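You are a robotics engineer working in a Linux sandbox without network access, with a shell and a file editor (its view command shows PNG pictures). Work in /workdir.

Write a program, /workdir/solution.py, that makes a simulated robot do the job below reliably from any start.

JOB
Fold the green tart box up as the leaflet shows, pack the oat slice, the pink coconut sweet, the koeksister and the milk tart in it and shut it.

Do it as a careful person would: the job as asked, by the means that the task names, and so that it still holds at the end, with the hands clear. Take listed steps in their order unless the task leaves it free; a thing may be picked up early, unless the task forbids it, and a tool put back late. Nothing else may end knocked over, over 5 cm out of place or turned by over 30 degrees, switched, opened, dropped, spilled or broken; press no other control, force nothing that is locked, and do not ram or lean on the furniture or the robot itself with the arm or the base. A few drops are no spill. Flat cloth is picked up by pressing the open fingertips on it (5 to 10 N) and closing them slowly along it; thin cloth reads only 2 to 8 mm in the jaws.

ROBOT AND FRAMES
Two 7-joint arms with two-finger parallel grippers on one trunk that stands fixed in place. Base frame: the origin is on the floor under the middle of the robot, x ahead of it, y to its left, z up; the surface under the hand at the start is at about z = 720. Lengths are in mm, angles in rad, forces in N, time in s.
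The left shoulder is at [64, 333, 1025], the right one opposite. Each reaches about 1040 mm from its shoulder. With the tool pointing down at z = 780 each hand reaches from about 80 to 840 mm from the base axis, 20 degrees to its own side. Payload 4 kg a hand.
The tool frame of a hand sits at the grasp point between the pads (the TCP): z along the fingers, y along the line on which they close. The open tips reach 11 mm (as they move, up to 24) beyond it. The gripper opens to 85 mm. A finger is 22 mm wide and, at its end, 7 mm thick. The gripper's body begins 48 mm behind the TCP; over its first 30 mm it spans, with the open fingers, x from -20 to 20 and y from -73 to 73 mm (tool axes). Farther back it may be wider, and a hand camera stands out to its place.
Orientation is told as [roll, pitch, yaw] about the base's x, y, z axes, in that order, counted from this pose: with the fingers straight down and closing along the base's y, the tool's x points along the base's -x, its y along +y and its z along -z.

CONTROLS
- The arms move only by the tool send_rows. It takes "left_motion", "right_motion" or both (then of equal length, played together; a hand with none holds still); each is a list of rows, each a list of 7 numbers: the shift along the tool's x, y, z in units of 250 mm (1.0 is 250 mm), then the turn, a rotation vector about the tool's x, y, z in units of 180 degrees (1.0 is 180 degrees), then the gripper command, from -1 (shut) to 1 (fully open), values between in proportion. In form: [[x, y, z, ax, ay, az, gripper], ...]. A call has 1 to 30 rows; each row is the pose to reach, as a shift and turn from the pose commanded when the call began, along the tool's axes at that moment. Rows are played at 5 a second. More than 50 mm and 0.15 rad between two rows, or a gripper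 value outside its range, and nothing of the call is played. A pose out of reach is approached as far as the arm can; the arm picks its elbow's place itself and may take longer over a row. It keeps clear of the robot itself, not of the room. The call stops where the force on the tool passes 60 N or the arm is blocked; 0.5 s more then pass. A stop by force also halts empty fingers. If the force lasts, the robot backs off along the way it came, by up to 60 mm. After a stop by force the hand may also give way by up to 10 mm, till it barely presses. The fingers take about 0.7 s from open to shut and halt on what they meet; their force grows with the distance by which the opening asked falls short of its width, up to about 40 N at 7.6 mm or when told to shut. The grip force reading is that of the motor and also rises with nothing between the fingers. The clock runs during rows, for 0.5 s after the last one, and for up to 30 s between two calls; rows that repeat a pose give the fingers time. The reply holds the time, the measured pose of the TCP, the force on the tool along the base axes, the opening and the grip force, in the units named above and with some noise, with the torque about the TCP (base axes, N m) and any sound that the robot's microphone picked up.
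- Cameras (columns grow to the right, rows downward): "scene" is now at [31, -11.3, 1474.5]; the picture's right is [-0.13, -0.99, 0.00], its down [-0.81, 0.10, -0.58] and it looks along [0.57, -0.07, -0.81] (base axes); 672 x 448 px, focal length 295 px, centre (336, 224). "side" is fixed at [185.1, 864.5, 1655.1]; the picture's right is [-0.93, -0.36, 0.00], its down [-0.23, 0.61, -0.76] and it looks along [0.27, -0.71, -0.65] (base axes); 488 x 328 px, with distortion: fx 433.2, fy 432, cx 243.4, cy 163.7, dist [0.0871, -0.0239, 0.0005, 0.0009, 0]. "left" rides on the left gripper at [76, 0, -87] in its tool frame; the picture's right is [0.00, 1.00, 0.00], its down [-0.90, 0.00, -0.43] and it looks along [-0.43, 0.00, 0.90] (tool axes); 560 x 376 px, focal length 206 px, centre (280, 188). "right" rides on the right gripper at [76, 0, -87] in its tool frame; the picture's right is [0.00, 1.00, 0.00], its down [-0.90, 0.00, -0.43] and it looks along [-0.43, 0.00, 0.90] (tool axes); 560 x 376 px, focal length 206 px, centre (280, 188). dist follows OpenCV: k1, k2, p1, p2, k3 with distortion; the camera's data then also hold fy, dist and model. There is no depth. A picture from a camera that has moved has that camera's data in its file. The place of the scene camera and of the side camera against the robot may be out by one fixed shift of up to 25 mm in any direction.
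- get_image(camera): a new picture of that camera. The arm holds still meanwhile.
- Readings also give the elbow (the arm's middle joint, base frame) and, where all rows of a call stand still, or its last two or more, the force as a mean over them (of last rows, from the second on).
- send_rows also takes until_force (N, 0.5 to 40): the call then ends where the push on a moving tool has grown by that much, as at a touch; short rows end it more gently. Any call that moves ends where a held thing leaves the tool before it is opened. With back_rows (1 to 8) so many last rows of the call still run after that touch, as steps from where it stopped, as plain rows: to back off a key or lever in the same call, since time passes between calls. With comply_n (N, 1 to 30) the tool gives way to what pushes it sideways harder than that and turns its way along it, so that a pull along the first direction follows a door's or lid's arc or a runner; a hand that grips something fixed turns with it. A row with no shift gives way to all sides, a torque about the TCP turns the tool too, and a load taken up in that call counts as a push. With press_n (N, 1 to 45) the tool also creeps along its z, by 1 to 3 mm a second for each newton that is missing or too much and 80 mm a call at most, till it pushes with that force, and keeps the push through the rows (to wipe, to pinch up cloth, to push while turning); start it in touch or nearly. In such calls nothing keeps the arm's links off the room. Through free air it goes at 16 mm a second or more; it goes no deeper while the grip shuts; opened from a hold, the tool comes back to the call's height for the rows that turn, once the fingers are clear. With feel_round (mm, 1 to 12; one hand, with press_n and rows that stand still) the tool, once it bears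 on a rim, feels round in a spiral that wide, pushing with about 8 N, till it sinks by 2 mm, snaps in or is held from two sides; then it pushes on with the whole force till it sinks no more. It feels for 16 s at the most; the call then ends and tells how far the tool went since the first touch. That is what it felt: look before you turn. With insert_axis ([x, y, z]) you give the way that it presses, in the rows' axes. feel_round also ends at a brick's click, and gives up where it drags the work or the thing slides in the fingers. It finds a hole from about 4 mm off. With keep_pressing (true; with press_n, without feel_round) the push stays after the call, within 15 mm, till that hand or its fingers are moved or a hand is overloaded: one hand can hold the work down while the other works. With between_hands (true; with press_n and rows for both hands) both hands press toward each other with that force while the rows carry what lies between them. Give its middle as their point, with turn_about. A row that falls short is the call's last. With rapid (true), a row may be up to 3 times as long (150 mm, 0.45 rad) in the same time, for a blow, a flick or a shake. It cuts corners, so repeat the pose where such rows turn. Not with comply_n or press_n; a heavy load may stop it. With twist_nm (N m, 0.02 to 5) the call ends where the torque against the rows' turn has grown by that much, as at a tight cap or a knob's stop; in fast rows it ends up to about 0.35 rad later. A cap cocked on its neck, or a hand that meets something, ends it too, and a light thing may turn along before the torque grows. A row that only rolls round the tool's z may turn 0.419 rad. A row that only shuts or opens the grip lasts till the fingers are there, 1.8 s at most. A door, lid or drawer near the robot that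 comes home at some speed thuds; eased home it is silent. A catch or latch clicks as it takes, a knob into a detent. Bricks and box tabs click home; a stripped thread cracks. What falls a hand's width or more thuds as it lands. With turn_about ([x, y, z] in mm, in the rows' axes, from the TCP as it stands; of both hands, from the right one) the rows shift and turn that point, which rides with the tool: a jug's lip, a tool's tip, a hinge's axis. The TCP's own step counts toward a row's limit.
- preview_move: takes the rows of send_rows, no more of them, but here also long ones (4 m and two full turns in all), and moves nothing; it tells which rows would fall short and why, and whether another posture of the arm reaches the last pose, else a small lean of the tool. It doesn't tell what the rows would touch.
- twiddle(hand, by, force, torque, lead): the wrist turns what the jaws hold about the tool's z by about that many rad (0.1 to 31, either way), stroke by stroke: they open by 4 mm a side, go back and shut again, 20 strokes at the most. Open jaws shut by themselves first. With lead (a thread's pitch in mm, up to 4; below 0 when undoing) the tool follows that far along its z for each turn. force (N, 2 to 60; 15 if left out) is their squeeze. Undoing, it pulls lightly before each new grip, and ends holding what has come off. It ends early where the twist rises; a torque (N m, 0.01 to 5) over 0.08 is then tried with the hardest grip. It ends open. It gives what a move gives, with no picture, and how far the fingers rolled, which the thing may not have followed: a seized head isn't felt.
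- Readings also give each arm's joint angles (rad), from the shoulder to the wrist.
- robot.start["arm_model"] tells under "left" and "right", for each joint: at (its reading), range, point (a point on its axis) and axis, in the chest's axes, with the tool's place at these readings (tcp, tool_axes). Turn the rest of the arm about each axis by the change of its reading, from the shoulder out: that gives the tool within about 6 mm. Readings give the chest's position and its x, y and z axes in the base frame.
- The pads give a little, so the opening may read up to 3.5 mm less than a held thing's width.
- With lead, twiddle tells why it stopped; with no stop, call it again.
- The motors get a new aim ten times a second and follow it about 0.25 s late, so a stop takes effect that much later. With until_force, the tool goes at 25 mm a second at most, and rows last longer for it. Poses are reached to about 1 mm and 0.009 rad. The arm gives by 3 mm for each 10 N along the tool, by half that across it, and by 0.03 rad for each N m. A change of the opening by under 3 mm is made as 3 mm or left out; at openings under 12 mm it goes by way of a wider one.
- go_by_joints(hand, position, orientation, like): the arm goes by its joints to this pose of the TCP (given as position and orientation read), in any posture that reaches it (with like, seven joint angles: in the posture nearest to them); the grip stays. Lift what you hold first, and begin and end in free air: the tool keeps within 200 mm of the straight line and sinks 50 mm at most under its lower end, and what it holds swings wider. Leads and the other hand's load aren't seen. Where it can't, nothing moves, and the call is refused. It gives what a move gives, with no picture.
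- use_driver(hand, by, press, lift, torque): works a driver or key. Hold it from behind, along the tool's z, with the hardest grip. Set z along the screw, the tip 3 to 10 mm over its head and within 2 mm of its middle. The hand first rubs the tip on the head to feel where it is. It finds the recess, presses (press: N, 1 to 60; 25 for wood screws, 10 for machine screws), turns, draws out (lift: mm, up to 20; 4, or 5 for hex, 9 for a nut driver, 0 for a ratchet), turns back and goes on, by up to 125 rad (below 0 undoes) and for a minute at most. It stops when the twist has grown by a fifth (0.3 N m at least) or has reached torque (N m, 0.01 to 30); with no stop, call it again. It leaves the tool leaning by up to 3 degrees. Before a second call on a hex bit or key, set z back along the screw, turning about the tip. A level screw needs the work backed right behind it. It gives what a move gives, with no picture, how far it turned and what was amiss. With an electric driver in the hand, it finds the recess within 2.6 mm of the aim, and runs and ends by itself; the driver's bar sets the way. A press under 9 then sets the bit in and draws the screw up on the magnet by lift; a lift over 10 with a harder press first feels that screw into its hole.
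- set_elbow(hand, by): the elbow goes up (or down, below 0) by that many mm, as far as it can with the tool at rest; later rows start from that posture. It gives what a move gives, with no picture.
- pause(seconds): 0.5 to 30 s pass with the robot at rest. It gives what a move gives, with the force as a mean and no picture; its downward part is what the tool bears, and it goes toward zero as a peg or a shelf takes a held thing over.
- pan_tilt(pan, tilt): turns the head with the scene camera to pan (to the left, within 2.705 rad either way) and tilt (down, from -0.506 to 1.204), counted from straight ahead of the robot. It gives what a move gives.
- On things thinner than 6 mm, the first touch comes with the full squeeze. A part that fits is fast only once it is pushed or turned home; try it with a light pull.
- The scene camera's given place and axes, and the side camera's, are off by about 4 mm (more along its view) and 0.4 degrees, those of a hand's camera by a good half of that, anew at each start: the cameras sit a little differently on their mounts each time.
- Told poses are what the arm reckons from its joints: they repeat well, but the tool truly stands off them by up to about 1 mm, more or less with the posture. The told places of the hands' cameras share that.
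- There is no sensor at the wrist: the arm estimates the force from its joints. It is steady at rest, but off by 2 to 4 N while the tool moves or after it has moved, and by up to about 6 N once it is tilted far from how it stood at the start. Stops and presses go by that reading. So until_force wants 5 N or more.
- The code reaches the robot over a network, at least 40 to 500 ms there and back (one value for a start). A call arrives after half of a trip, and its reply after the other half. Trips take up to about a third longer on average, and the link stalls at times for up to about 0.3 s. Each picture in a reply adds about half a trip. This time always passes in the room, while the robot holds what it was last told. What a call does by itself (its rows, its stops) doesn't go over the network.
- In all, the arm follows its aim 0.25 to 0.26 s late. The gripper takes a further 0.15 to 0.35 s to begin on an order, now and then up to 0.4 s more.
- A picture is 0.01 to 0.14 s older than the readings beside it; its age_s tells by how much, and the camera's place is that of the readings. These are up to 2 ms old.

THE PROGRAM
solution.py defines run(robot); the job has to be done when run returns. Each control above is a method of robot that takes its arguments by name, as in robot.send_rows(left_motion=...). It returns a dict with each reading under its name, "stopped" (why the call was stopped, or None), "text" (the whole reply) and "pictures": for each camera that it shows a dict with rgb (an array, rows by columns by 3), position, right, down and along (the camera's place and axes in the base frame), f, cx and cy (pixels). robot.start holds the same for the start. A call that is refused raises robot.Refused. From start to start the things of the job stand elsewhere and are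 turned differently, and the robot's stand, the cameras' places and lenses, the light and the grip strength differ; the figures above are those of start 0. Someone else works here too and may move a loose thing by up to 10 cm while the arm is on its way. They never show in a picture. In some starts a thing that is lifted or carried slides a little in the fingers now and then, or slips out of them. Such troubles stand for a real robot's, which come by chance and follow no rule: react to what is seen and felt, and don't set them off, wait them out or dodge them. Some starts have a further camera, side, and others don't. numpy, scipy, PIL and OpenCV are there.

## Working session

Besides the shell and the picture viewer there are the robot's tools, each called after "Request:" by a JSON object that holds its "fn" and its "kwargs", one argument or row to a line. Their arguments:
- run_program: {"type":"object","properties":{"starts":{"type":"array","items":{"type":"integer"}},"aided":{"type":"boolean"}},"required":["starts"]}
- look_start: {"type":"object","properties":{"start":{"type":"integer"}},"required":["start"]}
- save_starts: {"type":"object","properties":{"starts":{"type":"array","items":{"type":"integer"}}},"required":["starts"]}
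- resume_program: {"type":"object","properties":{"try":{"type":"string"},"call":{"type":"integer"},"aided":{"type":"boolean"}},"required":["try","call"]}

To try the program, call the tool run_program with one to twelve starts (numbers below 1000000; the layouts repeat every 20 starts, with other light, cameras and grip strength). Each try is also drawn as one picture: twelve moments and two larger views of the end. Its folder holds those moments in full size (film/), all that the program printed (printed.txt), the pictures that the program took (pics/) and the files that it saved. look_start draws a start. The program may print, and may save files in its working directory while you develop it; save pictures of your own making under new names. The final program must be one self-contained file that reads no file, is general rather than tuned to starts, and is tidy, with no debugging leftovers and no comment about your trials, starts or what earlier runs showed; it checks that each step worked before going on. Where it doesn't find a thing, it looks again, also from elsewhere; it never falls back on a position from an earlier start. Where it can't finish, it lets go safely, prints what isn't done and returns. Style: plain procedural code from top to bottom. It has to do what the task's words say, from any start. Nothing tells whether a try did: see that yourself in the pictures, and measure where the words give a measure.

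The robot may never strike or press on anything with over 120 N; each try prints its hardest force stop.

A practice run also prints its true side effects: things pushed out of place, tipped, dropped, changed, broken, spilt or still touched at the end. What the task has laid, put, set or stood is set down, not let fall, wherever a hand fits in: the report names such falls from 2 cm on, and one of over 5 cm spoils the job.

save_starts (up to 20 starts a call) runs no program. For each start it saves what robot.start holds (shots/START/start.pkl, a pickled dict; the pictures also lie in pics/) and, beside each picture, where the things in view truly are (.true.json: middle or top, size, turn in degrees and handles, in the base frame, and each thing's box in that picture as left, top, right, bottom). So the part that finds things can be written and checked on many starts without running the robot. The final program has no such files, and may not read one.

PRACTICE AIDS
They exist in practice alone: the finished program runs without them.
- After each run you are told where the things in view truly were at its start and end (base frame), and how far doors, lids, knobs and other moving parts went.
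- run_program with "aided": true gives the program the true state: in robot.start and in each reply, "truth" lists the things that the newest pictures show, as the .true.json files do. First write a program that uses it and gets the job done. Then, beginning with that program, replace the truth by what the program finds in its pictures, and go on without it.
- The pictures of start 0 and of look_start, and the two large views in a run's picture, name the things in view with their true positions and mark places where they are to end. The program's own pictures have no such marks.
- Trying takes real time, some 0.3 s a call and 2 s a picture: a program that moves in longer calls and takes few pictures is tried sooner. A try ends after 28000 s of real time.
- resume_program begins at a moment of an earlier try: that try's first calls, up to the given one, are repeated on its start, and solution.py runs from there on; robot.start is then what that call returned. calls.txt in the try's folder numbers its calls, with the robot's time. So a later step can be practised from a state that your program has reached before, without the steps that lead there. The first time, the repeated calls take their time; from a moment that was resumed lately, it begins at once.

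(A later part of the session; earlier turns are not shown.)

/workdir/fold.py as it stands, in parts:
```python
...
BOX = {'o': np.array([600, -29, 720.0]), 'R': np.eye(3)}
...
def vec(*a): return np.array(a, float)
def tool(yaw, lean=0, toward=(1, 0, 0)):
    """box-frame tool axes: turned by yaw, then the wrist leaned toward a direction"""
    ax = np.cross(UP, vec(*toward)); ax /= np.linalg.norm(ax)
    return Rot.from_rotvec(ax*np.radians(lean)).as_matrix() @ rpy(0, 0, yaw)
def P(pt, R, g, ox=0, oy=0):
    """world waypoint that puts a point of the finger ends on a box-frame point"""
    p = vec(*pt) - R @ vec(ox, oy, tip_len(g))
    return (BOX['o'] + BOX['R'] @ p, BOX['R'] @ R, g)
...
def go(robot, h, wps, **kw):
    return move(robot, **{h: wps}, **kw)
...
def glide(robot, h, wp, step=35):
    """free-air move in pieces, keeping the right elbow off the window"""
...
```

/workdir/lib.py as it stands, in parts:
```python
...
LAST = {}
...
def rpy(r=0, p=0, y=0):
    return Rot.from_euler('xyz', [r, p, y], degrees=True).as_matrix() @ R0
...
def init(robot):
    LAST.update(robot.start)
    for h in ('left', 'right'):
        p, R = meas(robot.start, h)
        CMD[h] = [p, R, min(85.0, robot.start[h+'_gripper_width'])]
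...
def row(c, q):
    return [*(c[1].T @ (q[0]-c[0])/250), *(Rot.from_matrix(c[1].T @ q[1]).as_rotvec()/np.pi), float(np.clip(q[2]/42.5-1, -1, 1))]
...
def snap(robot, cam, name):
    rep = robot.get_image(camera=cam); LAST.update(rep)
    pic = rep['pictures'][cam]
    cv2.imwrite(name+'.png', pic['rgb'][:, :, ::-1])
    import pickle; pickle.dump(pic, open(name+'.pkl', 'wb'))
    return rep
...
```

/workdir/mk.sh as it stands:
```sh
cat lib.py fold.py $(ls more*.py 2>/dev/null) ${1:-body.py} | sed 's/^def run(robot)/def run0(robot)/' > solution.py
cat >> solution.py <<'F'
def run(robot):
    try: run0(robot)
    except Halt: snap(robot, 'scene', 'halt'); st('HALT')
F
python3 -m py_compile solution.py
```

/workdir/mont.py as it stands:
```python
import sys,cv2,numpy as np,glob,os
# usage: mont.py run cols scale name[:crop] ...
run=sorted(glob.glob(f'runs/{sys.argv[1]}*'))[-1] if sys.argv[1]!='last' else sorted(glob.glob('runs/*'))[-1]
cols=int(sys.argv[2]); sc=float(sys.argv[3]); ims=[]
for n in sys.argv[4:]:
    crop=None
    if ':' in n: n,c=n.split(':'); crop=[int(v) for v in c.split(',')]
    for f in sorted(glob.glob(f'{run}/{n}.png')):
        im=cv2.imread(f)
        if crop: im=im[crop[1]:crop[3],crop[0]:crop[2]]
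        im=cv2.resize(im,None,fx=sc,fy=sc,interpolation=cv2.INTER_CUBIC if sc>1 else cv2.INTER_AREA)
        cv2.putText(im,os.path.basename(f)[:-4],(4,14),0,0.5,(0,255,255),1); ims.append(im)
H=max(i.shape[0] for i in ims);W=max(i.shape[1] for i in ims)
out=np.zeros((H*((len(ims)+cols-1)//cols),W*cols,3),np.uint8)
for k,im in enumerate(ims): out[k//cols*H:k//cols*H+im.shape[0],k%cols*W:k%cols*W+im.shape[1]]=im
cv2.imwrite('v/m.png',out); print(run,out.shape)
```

View /workdir/v/m.png

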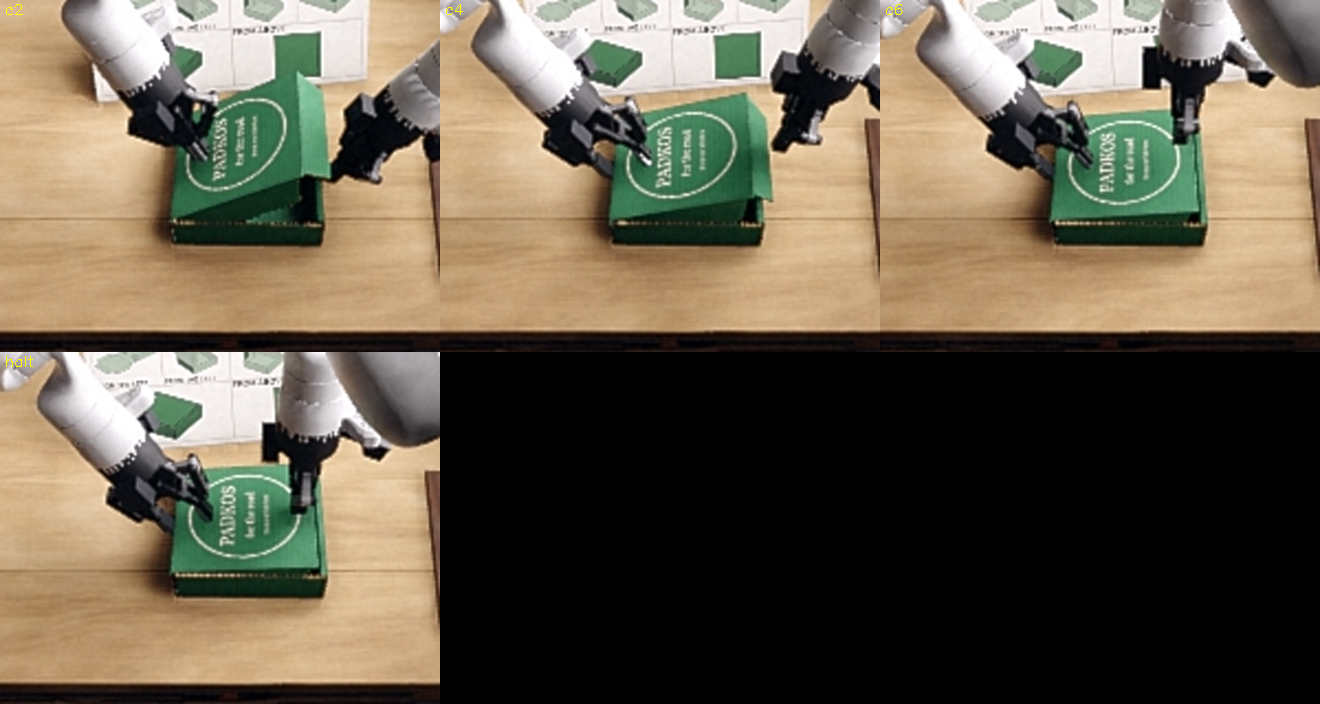

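Request:
{"fn": "resume_program", "kwargs": {
  "try": "043_start17",
  "call": 226,
  "aided": true
}}

```text
start 17: the program ran to its end; ended at 744 s after 11 calls; force stops 0; side effects: none; picture: runs/044_start17/film.png
truly, at the start (base frame, mm): green tart box middle [600.0, -29.0, 721.0], turned 0.0 degrees; oat slice middle [551.0, -356.0, 739.0], turned -100.0 degrees; green tart box inside top [600.0, -27.0, 723.0], turned 0.0 degrees; pink coconut sweet middle [485.0, -350.0, 740.0], turned -88.0 degrees; koeksister middle [615.0, -362.0, 740.0], turned -91.0 degrees; milk tart middle [684.0, -368.0, 740.0], turned -95.0 degrees; green tart box left side middle [483.0, -29.0, 721.0], turned to 0.0 degrees (shut 90.0, open 0.0); green tart box back wall middle [600.0, 93.0, 721.0], turned to -0.0 degrees (shut 90.0, open 0.0); green tart box left back ear middle [483.0, 93.0, 721.0], turned to 0.0 degrees (shut 90.0, open 0.0); cake board middle [587.0, -359.0, 725.0], turned -95.0 degrees; green tart box right side middle [717.0, -29.0, 721.0], turned to 0.0 degrees (shut 90.0, open 0.0); green tart box front wall middle [600.0, -151.0, 721.0], turned to -0.0 degrees (shut 90.0, open 0.0); green tart box right back ear middle [717.0, 93.0, 721.0], turned to 0.0 degrees (shut 90.0, open 0.0); green tart box left front ear middle [483.0, -151.0, 721.0], turned to -0.0 degrees (shut 90.0, open 0.0); green tart box lid middle [600.0, 210.0, 721.0], turned to 0.0 degrees (shut 90.0, open 0.0); green tart box left lid wing middle [493.0, 214.0, 721.0], turned to 0.0 degrees (shut 90.0, open 0.0)
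truly, at the end (base frame, mm): green tart box middle [603.0, -32.0, 722.0], turned -1.0 degrees; oat slice middle [551.0, -356.0, 739.0], turned -100.0 degrees; green tart box inside top [603.0, -31.0, 723.0], turned -1.0 degrees; pink coconut sweet middle [485.0, -350.0, 740.0], turned -88.0 degrees; koeksister middle [615.0, -362.0, 740.0], turned -91.0 degrees; milk tart middle [684.0, -368.0, 740.0], turned -95.0 degrees; green tart box back wall middle [604.0, 65.0, 747.0], turned to 87.6 degrees (shut 90.0, open 0.0); green tart box wall top middle [601.0, -126.0, 773.0], turned to 85.3 degrees (shut 90.0, open 0.0); green tart box left back ear middle [542.0, 62.0, 747.0], turned to 89.5 degrees (shut 90.0, open 0.0); green tart box right back ear middle [667.0, 60.0, 747.0], turned to 89.5 degrees (shut 90.0, open 0.0); green tart box inner wall middle [601.0, -122.0, 748.0], turned to 93.9 degrees (shut 90.0, open 0.0); green tart box front wall middle [601.0, -129.0, 747.0], turned to 89.5 degrees (shut 90.0, open 0.0); green tart box lid flap middle [601.0, -118.0, 745.0], turned to 85.3 degrees (shut 90.0, open 0.0); green tart box lid middle [603.0, -25.0, 769.0], turned to 94.4 degrees (shut 90.0, open 0.0); green tart box left lid wing middle [516.0, -26.0, 749.0], turned to 89.7 degrees (shut 90.0, open 0.0); green tart box right lid wing middle [690.0, -30.0, 749.0], turned to 89.8 degrees (shut 90.0, open 0.0)
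truly, parts that move: green tart box left side turns from 90 (shut) to 0 (open) degrees: 0 at the start, 0 to 90.9 on the way, 90.9 at the end; green tart box back wall turns from 90 (shut) to 0 (open) degrees: -0 at the start, -0 to 90.5 on the way, 87.6 at the end; green tart box left back ear turns from 90 (shut) to 0 (open) degrees: 0 at the start, 0 to 90.1 on the way, 89.5 at the end; green tart box right side turns from 90 (shut) to 0 (open) degrees: 0 at the start, 0 to 90.8 on the way, 90.8 at the end; green tart box front wall turns from 90 (shut) to 0 (open) degrees: -0 at the start, -0 to 90.5 on the way, 89.5 at the end; green tart box right back ear turns from 90 (shut) to 0 (open) degrees: 0 at the start, 0 to 90.1 on the way, 89.5 at the end; green tart box left front ear turns from 90 (shut) to 0 (open) degrees: -0 at the start, -0 to 90 on the way, 89.6 at the end; green tart box lid turns from 90 (shut) to 0 (open) degrees: 0 at the start, 0 to 94.4 on the way, 94.4 at the end
[688] 56 | l -2,77,45 F1,1,0 w49.6 | r -0,-61,56 F-1,-1,-1 box 603,-32,721 y-1 t0 bw=88 l=92 lf=88 wt=85
[690] 53 | l -2,77,45 F0,1,0 w49.6 | r -0,-61,53 F1,-3,0 box 603,-32,722 y-1 t0 bw=88 l=93 lf=87 wt=85
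[691] 50 | l -2,77,45 F1,1,0 w49.6 | r 1,-61,50 F2,0,-5 box 603,-32,721 y-1 t0 bw=88 l=94 lf=86 wt=85
[692] 46 | l -2,77,45 F1,1,0 w49.6 | r 1,-61,49 F1,-2,-0 box 603,-32,721 y-1 t0 bw=88 l=94 lf=85 wt=85
[696] left off | l -2,123,126 F0,1,0 w62.8 | r 1,-61,49 F1,-2,-0 box 603,-32,721 y-1 t0 bw=88 l=94 lf=85 wt=85
[712] off | l -2,122,126 F0,1,0 w62.8 | r 0,-101,149 F-1,-3,-3 box 603,-32,722 y-1 t0 bw=88 l=94 lf=85 wt=85
[744] end | l -2,122,126 F0,1,0 w62.8 | r 0,-101,148 F-0,-3,-3 box 603,-32,722 y-1 t0 bw=88 l=94 lf=85 wt=85
```

```bash
cd /workdir
python3 - <<'F'
import json,glob
for s in (0,5,17,18):
    f=sorted(glob.glob(f'shots/{s}/pics/*scene*.true.json'))
    for o in json.load(open(f[0]))['things']:
        if 'box' not in o['name'] and (s==0 or 'board' not in o['name']): print(s, {k:v for k,v in o.items() if k!='box'})
F
cat > body.py <<'F'
def item(name):
    for o in LAST['truth']:
        if o['name'] == name: return o
def run(robot):
    init(robot)
    BOX['o'] = vec(0, 0, 720)
    robot.pan_tilt(pan=-0.3, tilt=0.95)
    glide(robot, 'right', ([600, -330, 930], rpy(0, 0, 90), 85))
    snap(robot, 'right', 'top')
    T = {n: item(n) for n in ('oat slice', 'pink coconut sweet', 'koeksister', 'milk tart')}
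    for n, w in (('oat slice', 42), ('pink coconut sweet', 34), ('koeksister', 29), ('milk tart', 57)):
        o = T[n]; x, y, z = o['centre']; yaw = o['yaw'] + 180
        R = tool(yaw)
        go(robot, 'right', [P((x, y, 90), R, w + 16)]); snap(robot, 'right', n[:3] + '_a')
        go(robot, 'right', [P((x, y, 14), R, w + 16)], step=15)
        out = []
        for g in (w + 4, w + 2, w + 1, w, w - 1, w - 2):
            go(robot, 'right', [P((x, y, 14), R, g + 6)]*3 + [P((x, y, 14), R, g)]*5)
            out.append(f"{g}: w{LAST['right_gripper_width']} f{LAST['right_finger_force']}")
        print(n, out, LAST['right_elbow'])
        go(robot, 'right', [P((x, y, 24), R, g)], step=5); snap(robot, 'right', n[:3] + '_b'); print('   lifted', item(n)['centre'][2] - z, LAST['right_gripper_width'], LAST['right_finger_force'])
        go(robot, 'right', [P((x, y, 14), R, g)], step=5)
        go(robot, 'right', [P((x, y, 14), R, w + 14)]*4 + [P((x, y, 90), R, w + 14)], step=15)
F
sh mk.sh
```

```text
0 {'name': 'oat slice', 'centre': [558.0, -349.0, 739.0], 'size': [60.0, 42.0, 18.0], 'yaw': -110.0, 'tilt': 0, 'foot_top_z': [730.0, 748.0]}
0 {'name': 'pink coconut sweet', 'centre': [494.0, -332.0, 740.0], 'size': [50.0, 34.0, 20.0], 'yaw': -98.0, 'tilt': 0, 'foot_top_z': [730.0, 749.0]}
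0 {'name': 'koeksister', 'centre': [619.0, -366.0, 740.0], 'size': [86.0, 29.0, 20.0], 'yaw': -101.0, 'tilt': 0, 'foot_top_z': [730.0, 750.0]}
0 {'name': 'milk tart', 'centre': [687.0, -385.0, 740.0], 'size': [57.0, 57.0, 20.0], 'yaw': -105.0, 'tilt': 0, 'foot_top_z': [730.0, 750.0]}
0 {'name': 'cake board', 'centre': [592.0, -359.0, 725.0], 'size': [150.0, 280.0, 10.0], 'yaw': -105.0, 'tilt': 0, 'foot_top_z': [720.0, 730.0]}
0 {'name': 'right curtain', 'centre': [257.0, -535.0, 1430.0], 'handles': [[302.0, -535.0, 1545.0]], 'moves': 'slides', 'axis': [-1.0, 0.0, 0.0], 'now': 480.9, 'shut_open': [0.0, 566.0]}
5 {'name': 'oat slice', 'centre': [551.0, -349.0, 739.0], 'size': [60.0, 42.0, 18.0], 'yaw': -99.0, 'tilt': 0, 'foot_top_z': [730.0, 748.0]}
5 {'name': 'pink coconut sweet', 'centre': [486.0, -345.0, 740.0], 'size': [50.0, 34.0, 20.0], 'yaw': -87.0, 'tilt': 0, 'foot_top_z': [730.0, 749.0]}
5 {'name': 'koeksister', 'centre': [615.0, -354.0, 740.0], 'size': [86.0, 29.0, 20.0], 'yaw': -90.0, 'tilt': 0, 'foot_top_z': [730.0, 750.0]}
5 {'name': 'milk tart', 'centre': [685.0, -359.0, 740.0], 'size': [57.0, 57.0, 20.0], 'yaw': -94.0, 'tilt': 0, 'foot_top_z': [730.0, 750.0]}
17 {'name': 'oat slice', 'centre': [551.0, -356.0, 739.0], 'size': [60.0, 42.0, 18.0], 'yaw': -100.0, 'tilt': 0, 'foot_top_z': [730.0, 748.0]}
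17 {'name': 'pink coconut sweet', 'centre': [485.0, -350.0, 740.0], 'size': [50.0, 34.0, 20.0], 'yaw': -88.0, 'tilt': 0, 'foot_top_z': [730.0, 749.0]}
17 {'name': 'koeksister', 'centre': [615.0, -362.0, 740.0], 'size': [86.0, 29.0, 20.0], 'yaw': -91.0, 'tilt': 0, 'foot_top_z': [730.0, 750.0]}
17 {'name': 'milk tart', 'centre': [684.0, -368.0, 740.0], 'size': [57.0, 57.0, 20.0], 'yaw': -95.0, 'tilt': 0, 'foot_top_z': [730.0, 750.0]}
18 {'name': 'oat slice', 'centre': [554.0, -343.0, 739.0], 'size': [60.0, 42.0, 18.0], 'yaw': -103.0, 'tilt': 0, 'foot_top_z': [730.0, 748.0]}
18 {'name': 'pink coconut sweet', 'centre': [489.0, -334.0, 740.0], 'size': [50.0, 34.0, 20.0], 'yaw': -91.0, 'tilt': 0, 'foot_top_z': [730.0, 749.0]}
18 {'name': 'koeksister', 'centre': [617.0, -352.0, 740.0], 'size': [86.0, 29.0, 20.0], 'yaw': -94.0, 'tilt': 0, 'foot_top_z': [730.0, 750.0]}
18 {'name': 'milk tart', 'centre': [687.0, -362.0, 740.0], 'size': [57.0, 57.0, 20.0], 'yaw': -98.0, 'tilt': 0, 'foot_top_z': [730.0, 750.0]}
```

Request:
{"fn": "run_program", "kwargs": {
  "starts": [17],
  "aided": true
}}

```text
start 17: the program ran to its end; ended at 118 s after 58 calls; force stops 0; side effects: none; picture: runs/045_start17/film.png
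truly, at the start (base frame, mm): green tart box middle [600.0, -29.0, 721.0], turned 0.0 degrees; oat slice middle [551.0, -356.0, 739.0], turned -100.0 degrees; green tart box inside top [600.0, -27.0, 723.0], turned 0.0 degrees; pink coconut sweet middle [485.0, -350.0, 740.0], turned -88.0 degrees; koeksister middle [615.0, -362.0, 740.0], turned -91.0 degrees; milk tart middle [684.0, -368.0, 740.0], turned -95.0 degrees; green tart box left side middle [483.0, -29.0, 721.0], turned to 0.0 degrees (shut 90.0, open 0.0); green tart box back wall middle [600.0, 93.0, 721.0], turned to -0.0 degrees (shut 90.0, open 0.0); green tart box left back ear middle [483.0, 93.0, 721.0], turned to 0.0 degrees (shut 90.0, open 0.0); cake board middle [587.0, -359.0, 725.0], turned -95.0 degrees; green tart box right side middle [717.0, -29.0, 721.0], turned to 0.0 degrees (shut 90.0, open 0.0); green tart box front wall middle [600.0, -151.0, 721.0], turned to -0.0 degrees (shut 90.0, open 0.0); green tart box right back ear middle [717.0, 93.0, 721.0], turned to 0.0 degrees (shut 90.0, open 0.0); green tart box left front ear middle [483.0, -151.0, 721.0], turned to -0.0 degrees (shut 90.0, open 0.0); green tart box lid middle [600.0, 210.0, 721.0], turned to 0.0 degrees (shut 90.0, open 0.0); green tart box left lid wing middle [493.0, 214.0, 721.0], turned to 0.0 degrees (shut 90.0, open 0.0)
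truly, at the end (base frame, mm): green tart box middle [600.0, -29.0, 721.0], turned 0.0 degrees; oat slice middle [552.0, -356.0, 739.0], turned -100.0 degrees; green tart box inside top [600.0, -27.0, 723.0], turned 0.0 degrees; pink coconut sweet middle [486.0, -350.0, 740.0], turned -88.0 degrees; koeksister middle [616.0, -362.0, 740.0], turned -91.0 degrees; milk tart middle [685.0, -369.0, 740.0], turned -96.0 degrees; cake board middle [587.0, -359.0, 725.0], turned -95.0 degrees; green tart box inner wall middle [600.0, -208.0, 721.0], turned to 0.0 degrees (shut 90.0, open 0.0); green tart box wall top middle [600.0, -180.0, 721.0], turned to -0.0 degrees (shut 90.0, open 0.0); green tart box right front ear middle [717.0, -151.0, 721.0], turned to -0.0 degrees (shut 90.0, open 0.0); green tart box front wall middle [600.0, -151.0, 721.0], turned to -0.0 degrees (shut 90.0, open 0.0); green tart box left front ear middle [483.0, -151.0, 721.0], turned to -0.0 degrees (shut 90.0, open 0.0); green tart box left side middle [483.0, -29.0, 721.0], turned to 0.0 degrees (shut 90.0, open 0.0); green tart box back wall middle [600.0, 93.0, 721.0], turned to -0.0 degrees (shut 90.0, open 0.0); green tart box left back ear middle [483.0, 93.0, 721.0], turned to 0.0 degrees (shut 90.0, open 0.0); green tart box right side middle [717.0, -29.0, 721.0], turned to 0.0 degrees (shut 90.0, open 0.0)
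truly, parts that move: green tart box left side turns from 90 (shut) to 0 (open) degrees: 0 at the start, 0 to 0 on the way, 0 at the end; green tart box back wall turns from 90 (shut) to 0 (open) degrees: -0 at the start, -0 to -0 on the way, -0 at the end; green tart box left back ear turns from 90 (shut) to 0 (open) degrees: 0 at the start, 0 to 0 on the way, 0 at the end; green tart box right side turns from 90 (shut) to 0 (open) degrees: 0 at the start, 0 to 0 on the way, 0 at the end; green tart box front wall turns from 90 (shut) to 0 (open) degrees: -0 at the start, -0 to -0 on the way, -0 at the end; green tart box right back ear turns from 90 (shut) to 0 (open) degrees: 0 at the start, 0 to 0 on the way, 0 at the end; green tart box left front ear turns from 90 (shut) to 0 (open) degrees: -0 at the start, -0 to -0 on the way, -0 at the end; green tart box lid turns from 90 (shut) to 0 (open) degrees: 0 at the start, 0 to 0 on the way, 0 at the end
   glide right [313.1, -283.1, 1356.9]
oat slice ['46: w46.0 f0.1', '44: w44.0 f0.0', '43: w43.2 f0.0', '42: w42.0 f0.0', '41: w42.0 f2.4', '40: w42.0 f6.8'] [365.8, -290.0, 1311.2]
   lifted 10.0 42.0 7.1
pink coconut sweet ['38: w38.4 f0.1', '36: w36.4 f0.1', '35: w35.6 f0.0', '34: w34.4 f0.0', '33: w34.0 f1.0', '32: w34.0 f7.5'] [338.0, -300.0, 1339.1]
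   lifted 11.0 34.0 7.2
koeksister ['33: w32.5 f0.0', '31: w31.6 f0.1', '30: w29.6 f0.0', '29: w28.8 f1.2', '28: w28.1 f0.4', '27: w27.2 f0.9'] [393.1, -294.0, 1279.9]
   lifted 10.0 27.2 1.2
milk tart ['61: w61.2 f0.1', '59: w59.2 f0.0', '58: w58.0 f0.1', '57: w57.2 f0.0', '56: w56.4 f0.8', '55: w55.2 f0.6'] [426.1, -299.0, 1230.0]
   lifted 5.0 55.2 0.6
```

```bash
cd /workdir && python3 mont.py 045 3 1.1 top oat_a oat_b pin_b koe_b mil_a mil_b; cp v/m.png v/m1.png; python3 mont.py 045 1 3.2 top:130,80,430,260
```

```text
runs/045_start17 (1242, 1848, 3)
runs/045_start17 (576, 960, 3)
```

View /workdir/v/m1.png

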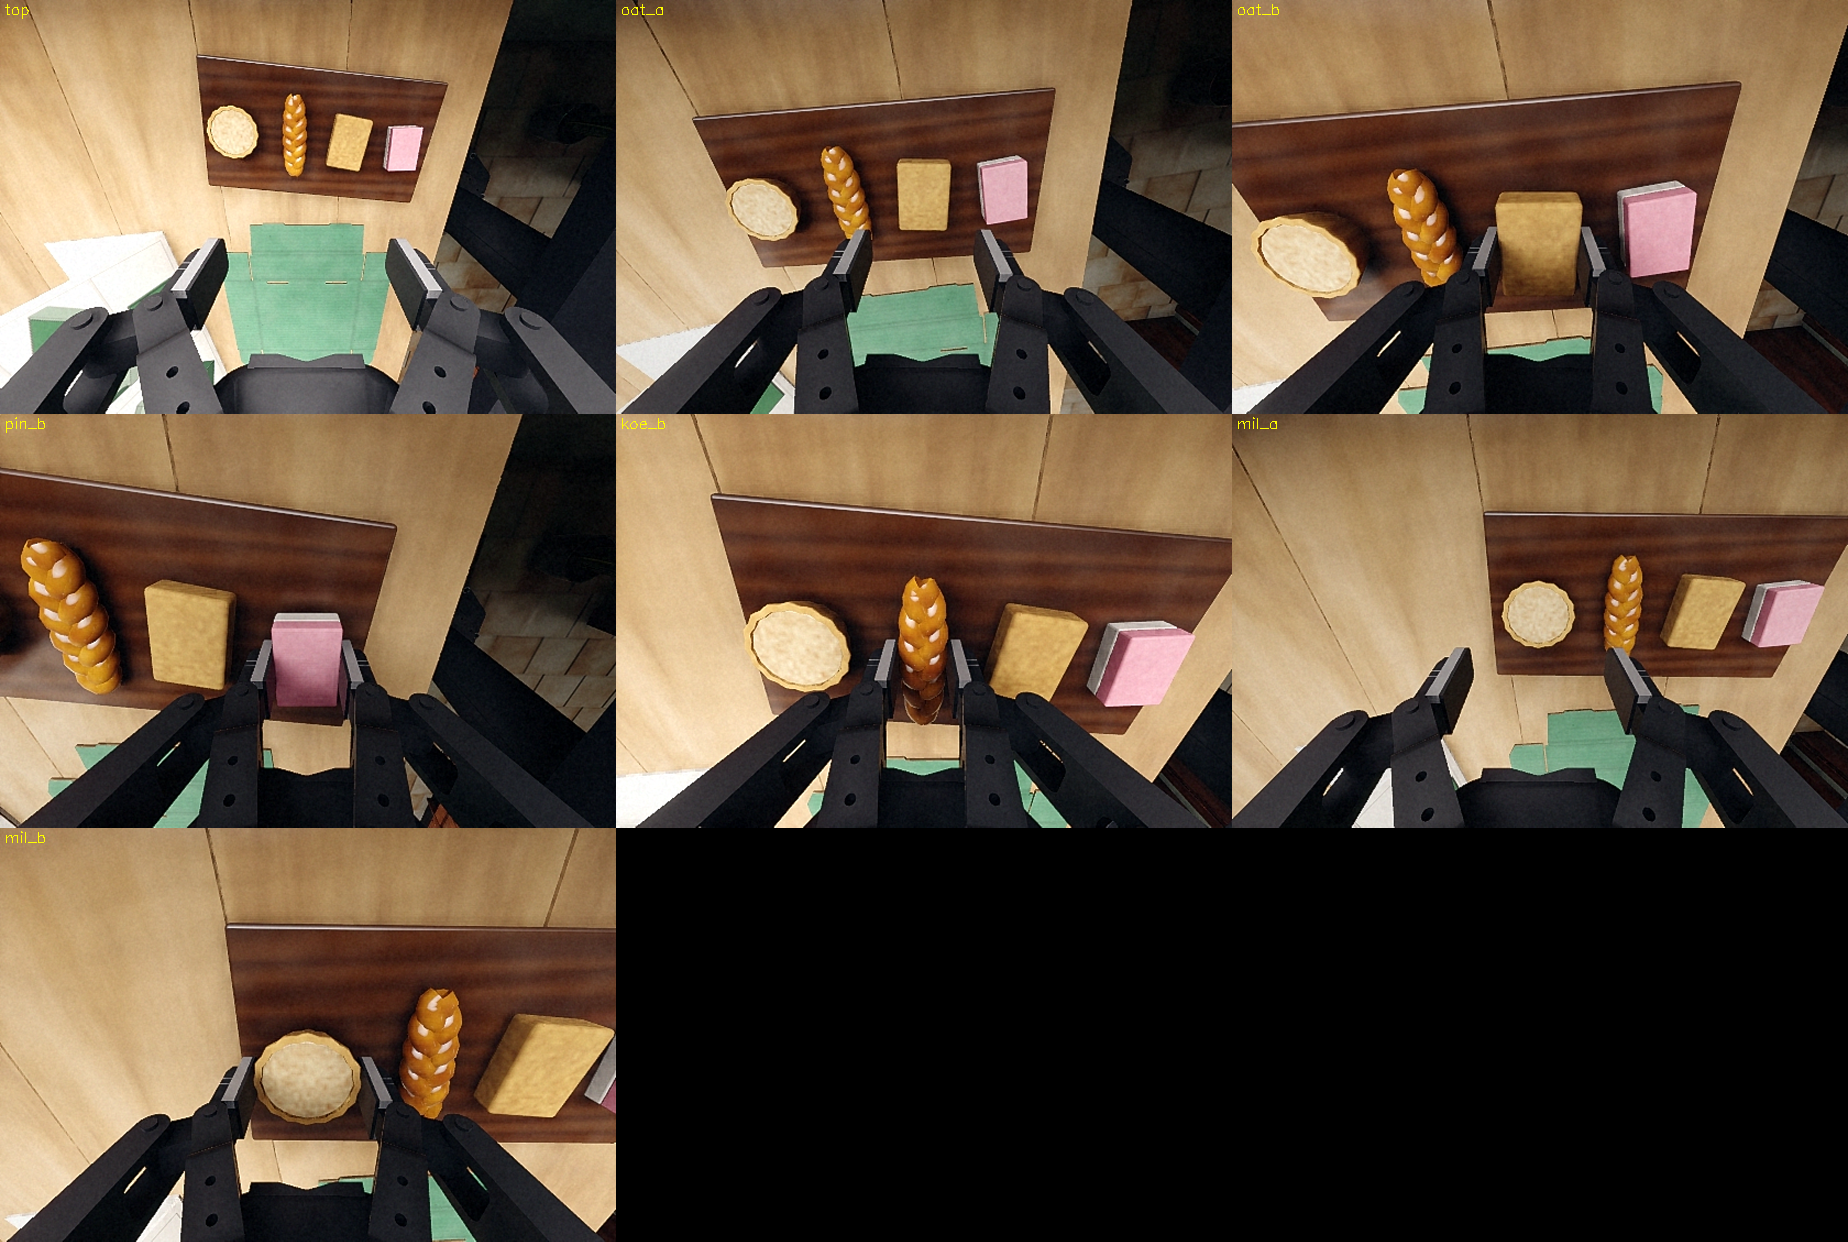

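```bash
cd /workdir
cat > body.py <<'F'
def item(name):
    for o in LAST['truth']:
        if o['name'] == name: return o
def run(robot):
    init(robot)
    BOX['o'] = vec(0, 0, 720)
    glide(robot, 'right', ([600, -330, 930], rpy(0, 0, 90), 85))
    snap(robot, 'right', 'top')
    T = {n: item(n) for n in ('koeksister', 'milk tart')}
    for n, w in (('koeksister', 29), ('milk tart', 57)):
        o = T[n]; x, y, z = o['centre']; yaw = o['yaw'] + 180
        R = tool(yaw)
        go(robot, 'right', [P((x, y, 90), R, w + 16)])
        go(robot, 'right', [P((x, y, 13), R, w + 16)], step=15)
        out = []
        for g in (w - 2, w - 3, w - 4, w - 5, w - 6, w - 7, w - 8):
            go(robot, 'right', [P((x, y, 13), R, w + 3)]*4 + [P((x, y, 13), R, g)]*6)
            f0 = LAST['right_finger_force']
            go(robot, 'right', [P((x, y, 28), R, g)] + [P((x, y, 28), R, g)]*4, step=5); snap(robot, 'right', f'{n[:3]}_{g}')
            print(f"{n[:4]} {g}: w{LAST['right_gripper_width']} f{f0} {LAST['right_finger_force']} lift {item(n)['centre'][2] - z} tilt {item(n)['tilt']}")
            go(robot, 'right', [P((x, y, 13), R, g)], step=5)
            if f0 > 6: break
        go(robot, 'right', [P((x, y, 13), R, w + 14)]*4 + [P((x, y, 90), R, w + 14)], step=15)
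    snap(robot, 'right', 'end')
F
sh mk.sh
```

```text
(no output)
```

Request:
{"fn": "run_program", "kwargs": {
  "starts": [17],
  "aided": true
}}

```text
start 17: the program ran to its end; ended at 22 s after 13 calls; force stops 0; side effects: koeksister is still touched; picture: runs/046_start17/film.png
truly, at the start (base frame, mm): green tart box middle [600.0, -29.0, 721.0], turned 0.0 degrees; oat slice middle [551.0, -356.0, 739.0], turned -100.0 degrees; green tart box inside top [600.0, -27.0, 723.0], turned 0.0 degrees; pink coconut sweet middle [485.0, -350.0, 740.0], turned -88.0 degrees; koeksister middle [615.0, -362.0, 740.0], turned -91.0 degrees; milk tart middle [684.0, -368.0, 740.0], turned -95.0 degrees; green tart box left side middle [483.0, -29.0, 721.0], turned to 0.0 degrees (shut 90.0, open 0.0); green tart box back wall middle [600.0, 93.0, 721.0], turned to -0.0 degrees (shut 90.0, open 0.0); green tart box left back ear middle [483.0, 93.0, 721.0], turned to 0.0 degrees (shut 90.0, open 0.0); cake board middle [587.0, -359.0, 725.0], turned -95.0 degrees; green tart box right side middle [717.0, -29.0, 721.0], turned to 0.0 degrees (shut 90.0, open 0.0); green tart box front wall middle [600.0, -151.0, 721.0], turned to -0.0 degrees (shut 90.0, open 0.0); green tart box right back ear middle [717.0, 93.0, 721.0], turned to 0.0 degrees (shut 90.0, open 0.0); green tart box left front ear middle [483.0, -151.0, 721.0], turned to -0.0 degrees (shut 90.0, open 0.0); green tart box lid middle [600.0, 210.0, 721.0], turned to 0.0 degrees (shut 90.0, open 0.0); green tart box left lid wing middle [493.0, 214.0, 721.0], turned to 0.0 degrees (shut 90.0, open 0.0)
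truly, at the end (base frame, mm): green tart box middle [600.0, -29.0, 721.0], turned 0.0 degrees; oat slice middle [551.0, -356.0, 739.0], turned -100.0 degrees; green tart box inside top [600.0, -27.0, 723.0], turned 0.0 degrees; pink coconut sweet middle [485.0, -350.0, 740.0], turned -88.0 degrees; koeksister middle [616.0, -362.0, 740.0], turned -91.0 degrees; milk tart middle [684.0, -368.0, 740.0], turned -95.0 degrees; cake board middle [587.0, -359.0, 725.0], turned -95.0 degrees; green tart box inner wall middle [600.0, -208.0, 721.0], turned to 0.0 degrees (shut 90.0, open 0.0); green tart box wall top middle [600.0, -180.0, 721.0], turned to -0.0 degrees (shut 90.0, open 0.0); green tart box front wall middle [600.0, -151.0, 721.0], turned to -0.0 degrees (shut 90.0, open 0.0); green tart box right front ear middle [717.0, -151.0, 721.0], turned to -0.0 degrees (shut 90.0, open 0.0); green tart box left front ear middle [483.0, -151.0, 721.0], turned to -0.0 degrees (shut 90.0, open 0.0); green tart box left side middle [483.0, -29.0, 721.0], turned to 0.0 degrees (shut 90.0, open 0.0); green tart box right side middle [717.0, -29.0, 721.0], turned to 0.0 degrees (shut 90.0, open 0.0); green tart box back wall middle [600.0, 93.0, 721.0], turned to -0.0 degrees (shut 90.0, open 0.0); green tart box left back ear middle [483.0, 93.0, 721.0], turned to 0.0 degrees (shut 90.0, open 0.0)
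truly, parts that move: green tart box left side turns from 90 (shut) to 0 (open) degrees: 0 at the start, 0 to 0 on the way, 0 at the end; green tart box back wall turns from 90 (shut) to 0 (open) degrees: -0 at the start, -0 to -0 on the way, -0 at the end; green tart box left back ear turns from 90 (shut) to 0 (open) degrees: 0 at the start, 0 to 0 on the way, 0 at the end; green tart box right side turns from 90 (shut) to 0 (open) degrees: 0 at the start, 0 to 0 on the way, 0 at the end; green tart box front wall turns from 90 (shut) to 0 (open) degrees: -0 at the start, -0 to -0 on the way, -0 at the end; green tart box right back ear turns from 90 (shut) to 0 (open) degrees: 0 at the start, 0 to 0 on the way, 0 at the end; green tart box left front ear turns from 90 (shut) to 0 (open) degrees: -0 at the start, -0 to -0 on the way, -0 at the end; green tart box lid turns from 90 (shut) to 0 (open) degrees: 0 at the start, 0 to 0 on the way, 0 at the end
   glide right [314.2, -281.9, 1357.1]
koek 27: w27.6 f1.0 1.2 lift 15.0 tilt 0
  ! [21] stopped in row 8 (right hand): the held thing left the tool; the commanded pose is now the measured one 
[21] HALT | l 543,26,331 F-0,0,1 w85.2 | r 615,-363,13 F0,-1,-1 w27.6 box 600,-29,721 y0 t0
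```

```bash
cd /workdir && mkdir -p old src && cp lib.py fold.py more.py body_*.py old/ && cat > src/motion.py <<'F'
import re
from collections import namedtuple

import cv2
import numpy as np
from scipy.optimize import least_squares
from scipy.spatial.transform import Rotation

HANDS = ('left', 'right')
SHOULDER = {'left': np.array([64.0, 333.0]), 'right': np.array([64.0, -333.0])}
DOWNWARD = np.diag([-1.0, 1.0, -1.0])      # tool axes with the fingers straight down
U, V, UP = np.eye(3)

Pose = namedtuple('Pose', 'place axes gap')

now = {}        # the newest readings
aim = {}        # the pose last commanded to each hand
heard = []      # the sounds picked up so far
box = {'x': 0.0, 'y': 0.0, 'z': 720.0, 'yaw': 0.0}


class Trouble(Exception):
    """A step did not go as planned."""


def vec(*numbers):
    return np.array(numbers, float)


def sin(degrees):
    return np.sin(np.radians(degrees))


def cos(degrees):
    return np.cos(np.radians(degrees))


def turn(axis, degrees):
    return Rotation.from_rotvec(axis / np.linalg.norm(axis) * np.radians(degrees)).as_matrix()


def tool(yaw, lean=0, toward=U):
    """Tool axes: pointing down, turned by yaw, then the wrist leaned toward a direction."""
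    return turn(np.cross(UP, toward), lean) @ turn(UP, yaw) @ DOWNWARD


def yaw_of(axes):
    """The tool's yaw, within the range that the wrists can turn through."""
    return (np.degrees(np.arctan2(-axes[0, 1] - axes[1, 0], axes[1, 1] - axes[0, 0])) + 30) % 360 - 30


def reach(gap):
    """How far the finger ends stand beyond the TCP at this opening."""
    return 24 - 57.5 * (1 - np.sqrt(1 - ((gap / 2 - 5.6) / 57.5) ** 2))


def at(point, axes, gap, x=0, y=0):
    """The pose that puts the finger ends, offset by x and y, on a point of the box frame."""
    frame = turn(UP, box['yaw'])
    place = vec(*point) - axes @ vec(x, y, reach(gap))
    return Pose(vec(box['x'], box['y'], box['z']) + frame @ place, frame @ axes, gap)


def measured(hand):
    axes = Rotation.from_euler('xyz', now[hand + '_orientation']).as_matrix() @ DOWNWARD
    return Pose(vec(*now[hand + '_position']), axes, aim[hand].gap)


def shifted(pose, by):
    return pose._replace(place=pose.place + by)


def note(reply):
    now.update(reply)
    for sounds in re.findall(r'heard: (.*)', reply['text']):
        heard.extend(sounds.split(', '))
    return reply


def between(a, b, share):
    spin = Rotation.from_matrix(a.axes.T @ b.axes).as_rotvec()
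    return Pose(a.place + (b.place - a.place) * share,
                a.axes @ Rotation.from_rotvec(spin * share).as_matrix(),
                a.gap + (b.gap - a.gap) * share)


def bridge(start, goal, step):
    """Even steps that take the hands together from their start poses to their goals."""
    count = 1
    for hand in HANDS:
        spin = Rotation.from_matrix(start[hand].axes.T @ goal[hand].axes).magnitude()
        way = np.linalg.norm(goal[hand].place - start[hand].place)
        count = max(count, int(np.ceil(max(way / step, spin / 0.14))))
    return [{hand: between(start[hand], goal[hand], (k + 1) / count) for hand in HANDS} for k in range(count)]


def row_for(start, pose):
    spin = Rotation.from_matrix(start.axes.T @ pose.axes).as_rotvec()
    numbers = [*start.axes.T @ (pose.place - start.place) / 250, *spin / np.pi, np.clip(pose.gap / 42.5 - 1, -1, 1)]
    return [float(number) for number in numbers]


def move(robot, step=40, **paths):
    """Take one hand or both through their lists of poses, at most step mm a row."""
    rows, last = [], dict(aim)
    for k in range(max(map(len, paths.values()))):
        goal = {hand: paths[hand][k] if k < len(paths.get(hand, ())) else last[hand] for hand in HANDS}
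        rows += bridge(last, goal, step)
        last = goal
    moving = list(paths)
    while rows:
        batch = rows[:30]
        reply = note(robot.send_rows(**{hand + '_motion': [row_for(aim[hand], row[hand]) for row in batch]
                                        for hand in moving}))
        short = re.search(r'(left|right) hand out of reach.*?row (\d+).*?short by ([\d.]+) mm', reply['text'])
        if not reply['stopped'] and not short:
            aim.update(batch[-1])
            rows = rows[30:]
            continue
        done = int(short[2] if short else re.search(r'row (\d+)', reply['text'])[1])
        aim.update(batch[done - 1])
        for hand in HANDS if reply['stopped'] else [short[1]]:
            aim[hand] = measured(hand)
        if 'left the tool' not in reply['stopped'] if reply['stopped'] else float(short[3]) > 12:
            raise Trouble(reply['stopped'] or 'a pose is out of reach')
        rows = rows[done:] or ([] if short else batch[-1:])
        rows[:1] = bridge(aim, rows[0], min(step, 8)) if rows else []
        moving = HANDS


def go(robot, hand, poses, step=40):
    move(robot, step, **{hand: poses})


def set_gap(robot, hand, gap):
    go(robot, hand, [aim[hand]._replace(gap=gap)] * 5)
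    return now[hand + '_gripper_width']


def wait(robot, seconds):
    note(robot.pause(seconds=seconds))
F
cat > src/dev.py <<'F'


# ---------------------------------------------------------------- dev only
import pickle
np.set_printoptions(suppress=True, precision=1, linewidth=200)
KEYS = []
_note = note
def note(reply):
    ex = [l for l in reply['text'].split('\n') if not l.startswith(('t:', 'left_', 'right_', 'chest', 'head', 'left joints', 'right joints')) and 'as much as was asked' not in l and 'so far' not in l]
    if 'pictures' in reply and reply['pictures']: ex = []
    if ex: print(f"  ! [{reply['t']:.0f}]", ' / '.join(ex)[:230])
    if reply['right_elbow'][1] < -385: print('  ELBOW', reply['right_elbow'])
    return _note(reply)
def truth(name):
    for o in now.get('truth', []):
        if o['name'] == name: return o
def ang(keys=None):
    out = []
    for o in now.get('truth', []):
        if o['name'] == 'green tart box':
            out.insert(0, f"box {o['centre'][0]:.0f},{o['centre'][1]:.0f},{o['centre'][2]:.0f} y{o['yaw']:.0f} t{o['tilt']}")
        elif 'now' in o and 'tart box' in o['name']:
            k = ''.join(w[0] for w in o['name'].split()[3:])
            if (not keys and abs(o['now']) > 1.5) or (keys and k in keys): out.append(f"{k}={o['now']:.0f}")
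    return ' '.join(out[:1] + sorted(out[1:]))
def st(tag=''):
    s = tag
    for h in HANDS:
        m = measured(h); t = turn(UP, -box['yaw']) @ (m.place + m.axes[:, 2]*reach(m.gap) - vec(box['x'], box['y'], box['z']))
        s += f" | {h[0]} " + ','.join(f'{x:.0f}' for x in t) + ' F' + ','.join(f'{x:.0f}' for x in now[h+'_contact_force']) + (f" w{now[h+'_gripper_width']}" if now[h+'_gripper_width'] > 0.5 else '')
    print(f"[{now['t']:.0f}]", s, ang(KEYS))
def snap(robot, cam, name):
    rep = note(robot.get_image(camera=cam)); pic = rep['pictures'][cam]
    cv2.imwrite(name + '.png', pic['rgb'][:, :, ::-1]); pickle.dump(dict(pic, truth=rep.get('truth')), open(name + '.pkl', 'wb'))
    return pic
def init(robot):
    now.update(robot.start)
    for hand in HANDS:
        aim[hand] = Pose(None, None, min(85.0, now[hand + '_gripper_width']))
        aim[hand] = measured(hand)
F
cat > body.py <<'F'
def run(robot):
    init(robot)
    go(robot, 'right', [at((600, -330, 200), tool(90), 85)])
    snap(robot, 'right', 'top')
    T = {n: truth(n) for n in ('koeksister', 'milk tart')}
    for n, w in (('koeksister', 29), ('milk tart', 57)):
        o = T[n]; x, y, z = o['centre']; R = tool(o['yaw'] + 180)
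        go(robot, 'right', [at((x, y, 90), R, w + 16)])
        go(robot, 'right', [at((x, y, 13), R, w + 16)], step=15)
        for g in (w - 3, w - 4, w - 5, w - 6, w - 7, w - 8):
            go(robot, 'right', [at((x, y, 13), R, w + 3)]*4 + [at((x, y, 13), R, g)]*6)
            f0 = now['right_finger_force']
            go(robot, 'right', [at((x, y, 28), R, g)]*5, step=5); snap(robot, 'right', f'{n[:3]}_{g}')
            print(f"{n[:4]} {g}: w{now['right_gripper_width']} f{f0} {now['right_finger_force']} lift {truth(n)['centre'][2] - z} tilt {truth(n)['tilt']}")
            go(robot, 'right', [at((x, y, 13), R, g)], step=5)
            if f0 > 6: break
        go(robot, 'right', [at((x, y, 13), R, w + 14)]*4 + [at((x, y, 90), R, w + 14)], step=15)
    go(robot, 'left', [at((560, 0, 20), tool(0), 0)])
    go(robot, 'left', [at((560, 0, -12), tool(0), 0)], step=4); st('held')
    try: go(robot, 'right', [at((600, -330, 250), tool(90), 85), at((1000, -330, 420), tool(90), 85)])
    except Trouble as e: print(e)
    wait(robot, 1); st('after short')
    go(robot, 'left', [at((560, 0, 30), tool(0), 0)], step=4); st('left at 30')
    go(robot, 'right', [at((600, -330, 200), tool(90), 85)]); st('right at 200')
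    snap(robot, 'right', 'end')
F
cat > mk.sh <<'F'
cat $(for f in motion vision stages; do [ -f src/$f.py ] && echo src/$f.py; done) src/dev.py ${1:-body.py} > solution.py
python3 -m py_compile solution.py
F
sh mk.sh
```

```text
(no output)
```

Request:
{"fn": "run_program", "kwargs": {
  "starts": [17],
  "aided": true
}}

```text
start 17: the program crashed; ended at 4 s after 2 calls; force stops 0; side effects: none; picture: runs/047_start17/film.png
truly, at the start (base frame, mm): green tart box middle [600.0, -29.0, 721.0], turned 0.0 degrees; oat slice middle [551.0, -356.0, 739.0], turned -100.0 degrees; green tart box inside top [600.0, -27.0, 723.0], turned 0.0 degrees; pink coconut sweet middle [485.0, -350.0, 740.0], turned -88.0 degrees; koeksister middle [615.0, -362.0, 740.0], turned -91.0 degrees; milk tart middle [684.0, -368.0, 740.0], turned -95.0 degrees; green tart box left side middle [483.0, -29.0, 721.0], turned to 0.0 degrees (shut 90.0, open 0.0); green tart box back wall middle [600.0, 93.0, 721.0], turned to -0.0 degrees (shut 90.0, open 0.0); green tart box left back ear middle [483.0, 93.0, 721.0], turned to 0.0 degrees (shut 90.0, open 0.0); cake board middle [587.0, -359.0, 725.0], turned -95.0 degrees; green tart box right side middle [717.0, -29.0, 721.0], turned to 0.0 degrees (shut 90.0, open 0.0); green tart box front wall middle [600.0, -151.0, 721.0], turned to -0.0 degrees (shut 90.0, open 0.0); green tart box right back ear middle [717.0, 93.0, 721.0], turned to 0.0 degrees (shut 90.0, open 0.0); green tart box left front ear middle [483.0, -151.0, 721.0], turned to -0.0 degrees (shut 90.0, open 0.0); green tart box lid middle [600.0, 210.0, 721.0], turned to 0.0 degrees (shut 90.0, open 0.0); green tart box left lid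 wing middle [493.0, 214.0, 721.0], turned to 0.0 degrees (shut 90.0, open 0.0)
truly, at the end (base frame, mm): green tart box middle [600.0, -29.0, 721.0], turned 0.0 degrees; oat slice middle [551.0, -356.0, 739.0], turned -100.0 degrees; green tart box inside top [600.0, -27.0, 723.0], turned 0.0 degrees; pink coconut sweet middle [485.0, -350.0, 740.0], turned -88.0 degrees; koeksister middle [615.0, -362.0, 740.0], turned -91.0 degrees; milk tart middle [684.0, -368.0, 740.0], turned -95.0 degrees; cake board middle [587.0, -359.0, 725.0], turned -95.0 degrees; green tart box inner wall middle [600.0, -208.0, 721.0], turned to 0.0 degrees (shut 90.0, open 0.0); green tart box wall top middle [600.0, -180.0, 721.0], turned to -0.0 degrees (shut 90.0, open 0.0); green tart box front wall middle [600.0, -151.0, 721.0], turned to -0.0 degrees (shut 90.0, open 0.0); green tart box right front ear middle [717.0, -151.0, 721.0], turned to -0.0 degrees (shut 90.0, open 0.0); green tart box left front ear middle [483.0, -151.0, 721.0], turned to -0.0 degrees (shut 90.0, open 0.0); green tart box left side middle [483.0, -29.0, 721.0], turned to 0.0 degrees (shut 90.0, open 0.0); green tart box back wall middle [600.0, 93.0, 721.0], turned to -0.0 degrees (shut 90.0, open 0.0); green tart box left back ear middle [483.0, 93.0, 721.0], turned to 0.0 degrees (shut 90.0, open 0.0); green tart box right side middle [717.0, -29.0, 721.0], turned to 0.0 degrees (shut 90.0, open 0.0)
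truly, parts that move: green tart box left side turns from 90 (shut) to 0 (open) degrees: 0 at the start, 0 to 0 on the way, 0 at the end; green tart box back wall turns from 90 (shut) to 0 (open) degrees: -0 at the start, -0 to -0 on the way, -0 at the end; green tart box left back ear turns from 90 (shut) to 0 (open) degrees: 0 at the start, 0 to 0 on the way, 0 at the end; green tart box right side turns from 90 (shut) to 0 (open) degrees: 0 at the start, 0 to 0 on the way, 0 at the end; green tart box front wall turns from 90 (shut) to 0 (open) degrees: -0 at the start, -0 to -0 on the way, -0 at the end; green tart box right back ear turns from 90 (shut) to 0 (open) degrees: 0 at the start, 0 to 0 on the way, 0 at the end; green tart box left front ear turns from 90 (shut) to 0 (open) degrees: -0 at the start, -0 to -0 on the way, -0 at the end; green tart box lid turns from 90 (shut) to 0 (open) degrees: 0 at the start, 0 to 0 on the way, 0 at the end
Traceback (most recent call last):
  File "solution.py", line 185, in run
    snap(robot, 'right', 'top')
    ~~~~^^^^^^^^^^^^^^^^^^^^^^^
  File "solution.py", line 174, in snap
    rep = note(robot.get_image(camera=cam)); pic = rep['pictures'][cam]
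  File "solution.py", line 153, in note
    if reply['right_elbow'][1] < -385: print('  ELBOW', reply['right_elbow'])
       ~~~~~^^^^^^^^^^^^^^^
KeyError: 'right_elbow'
```

```bash
cd /workdir && sed -i "s/if reply\['right_elbow'\]\[1\] < -385/if reply.get('right_elbow', (0, 0))[1] < -385/" src/dev.py && sh mk.sh
```

```text
(no output)
```

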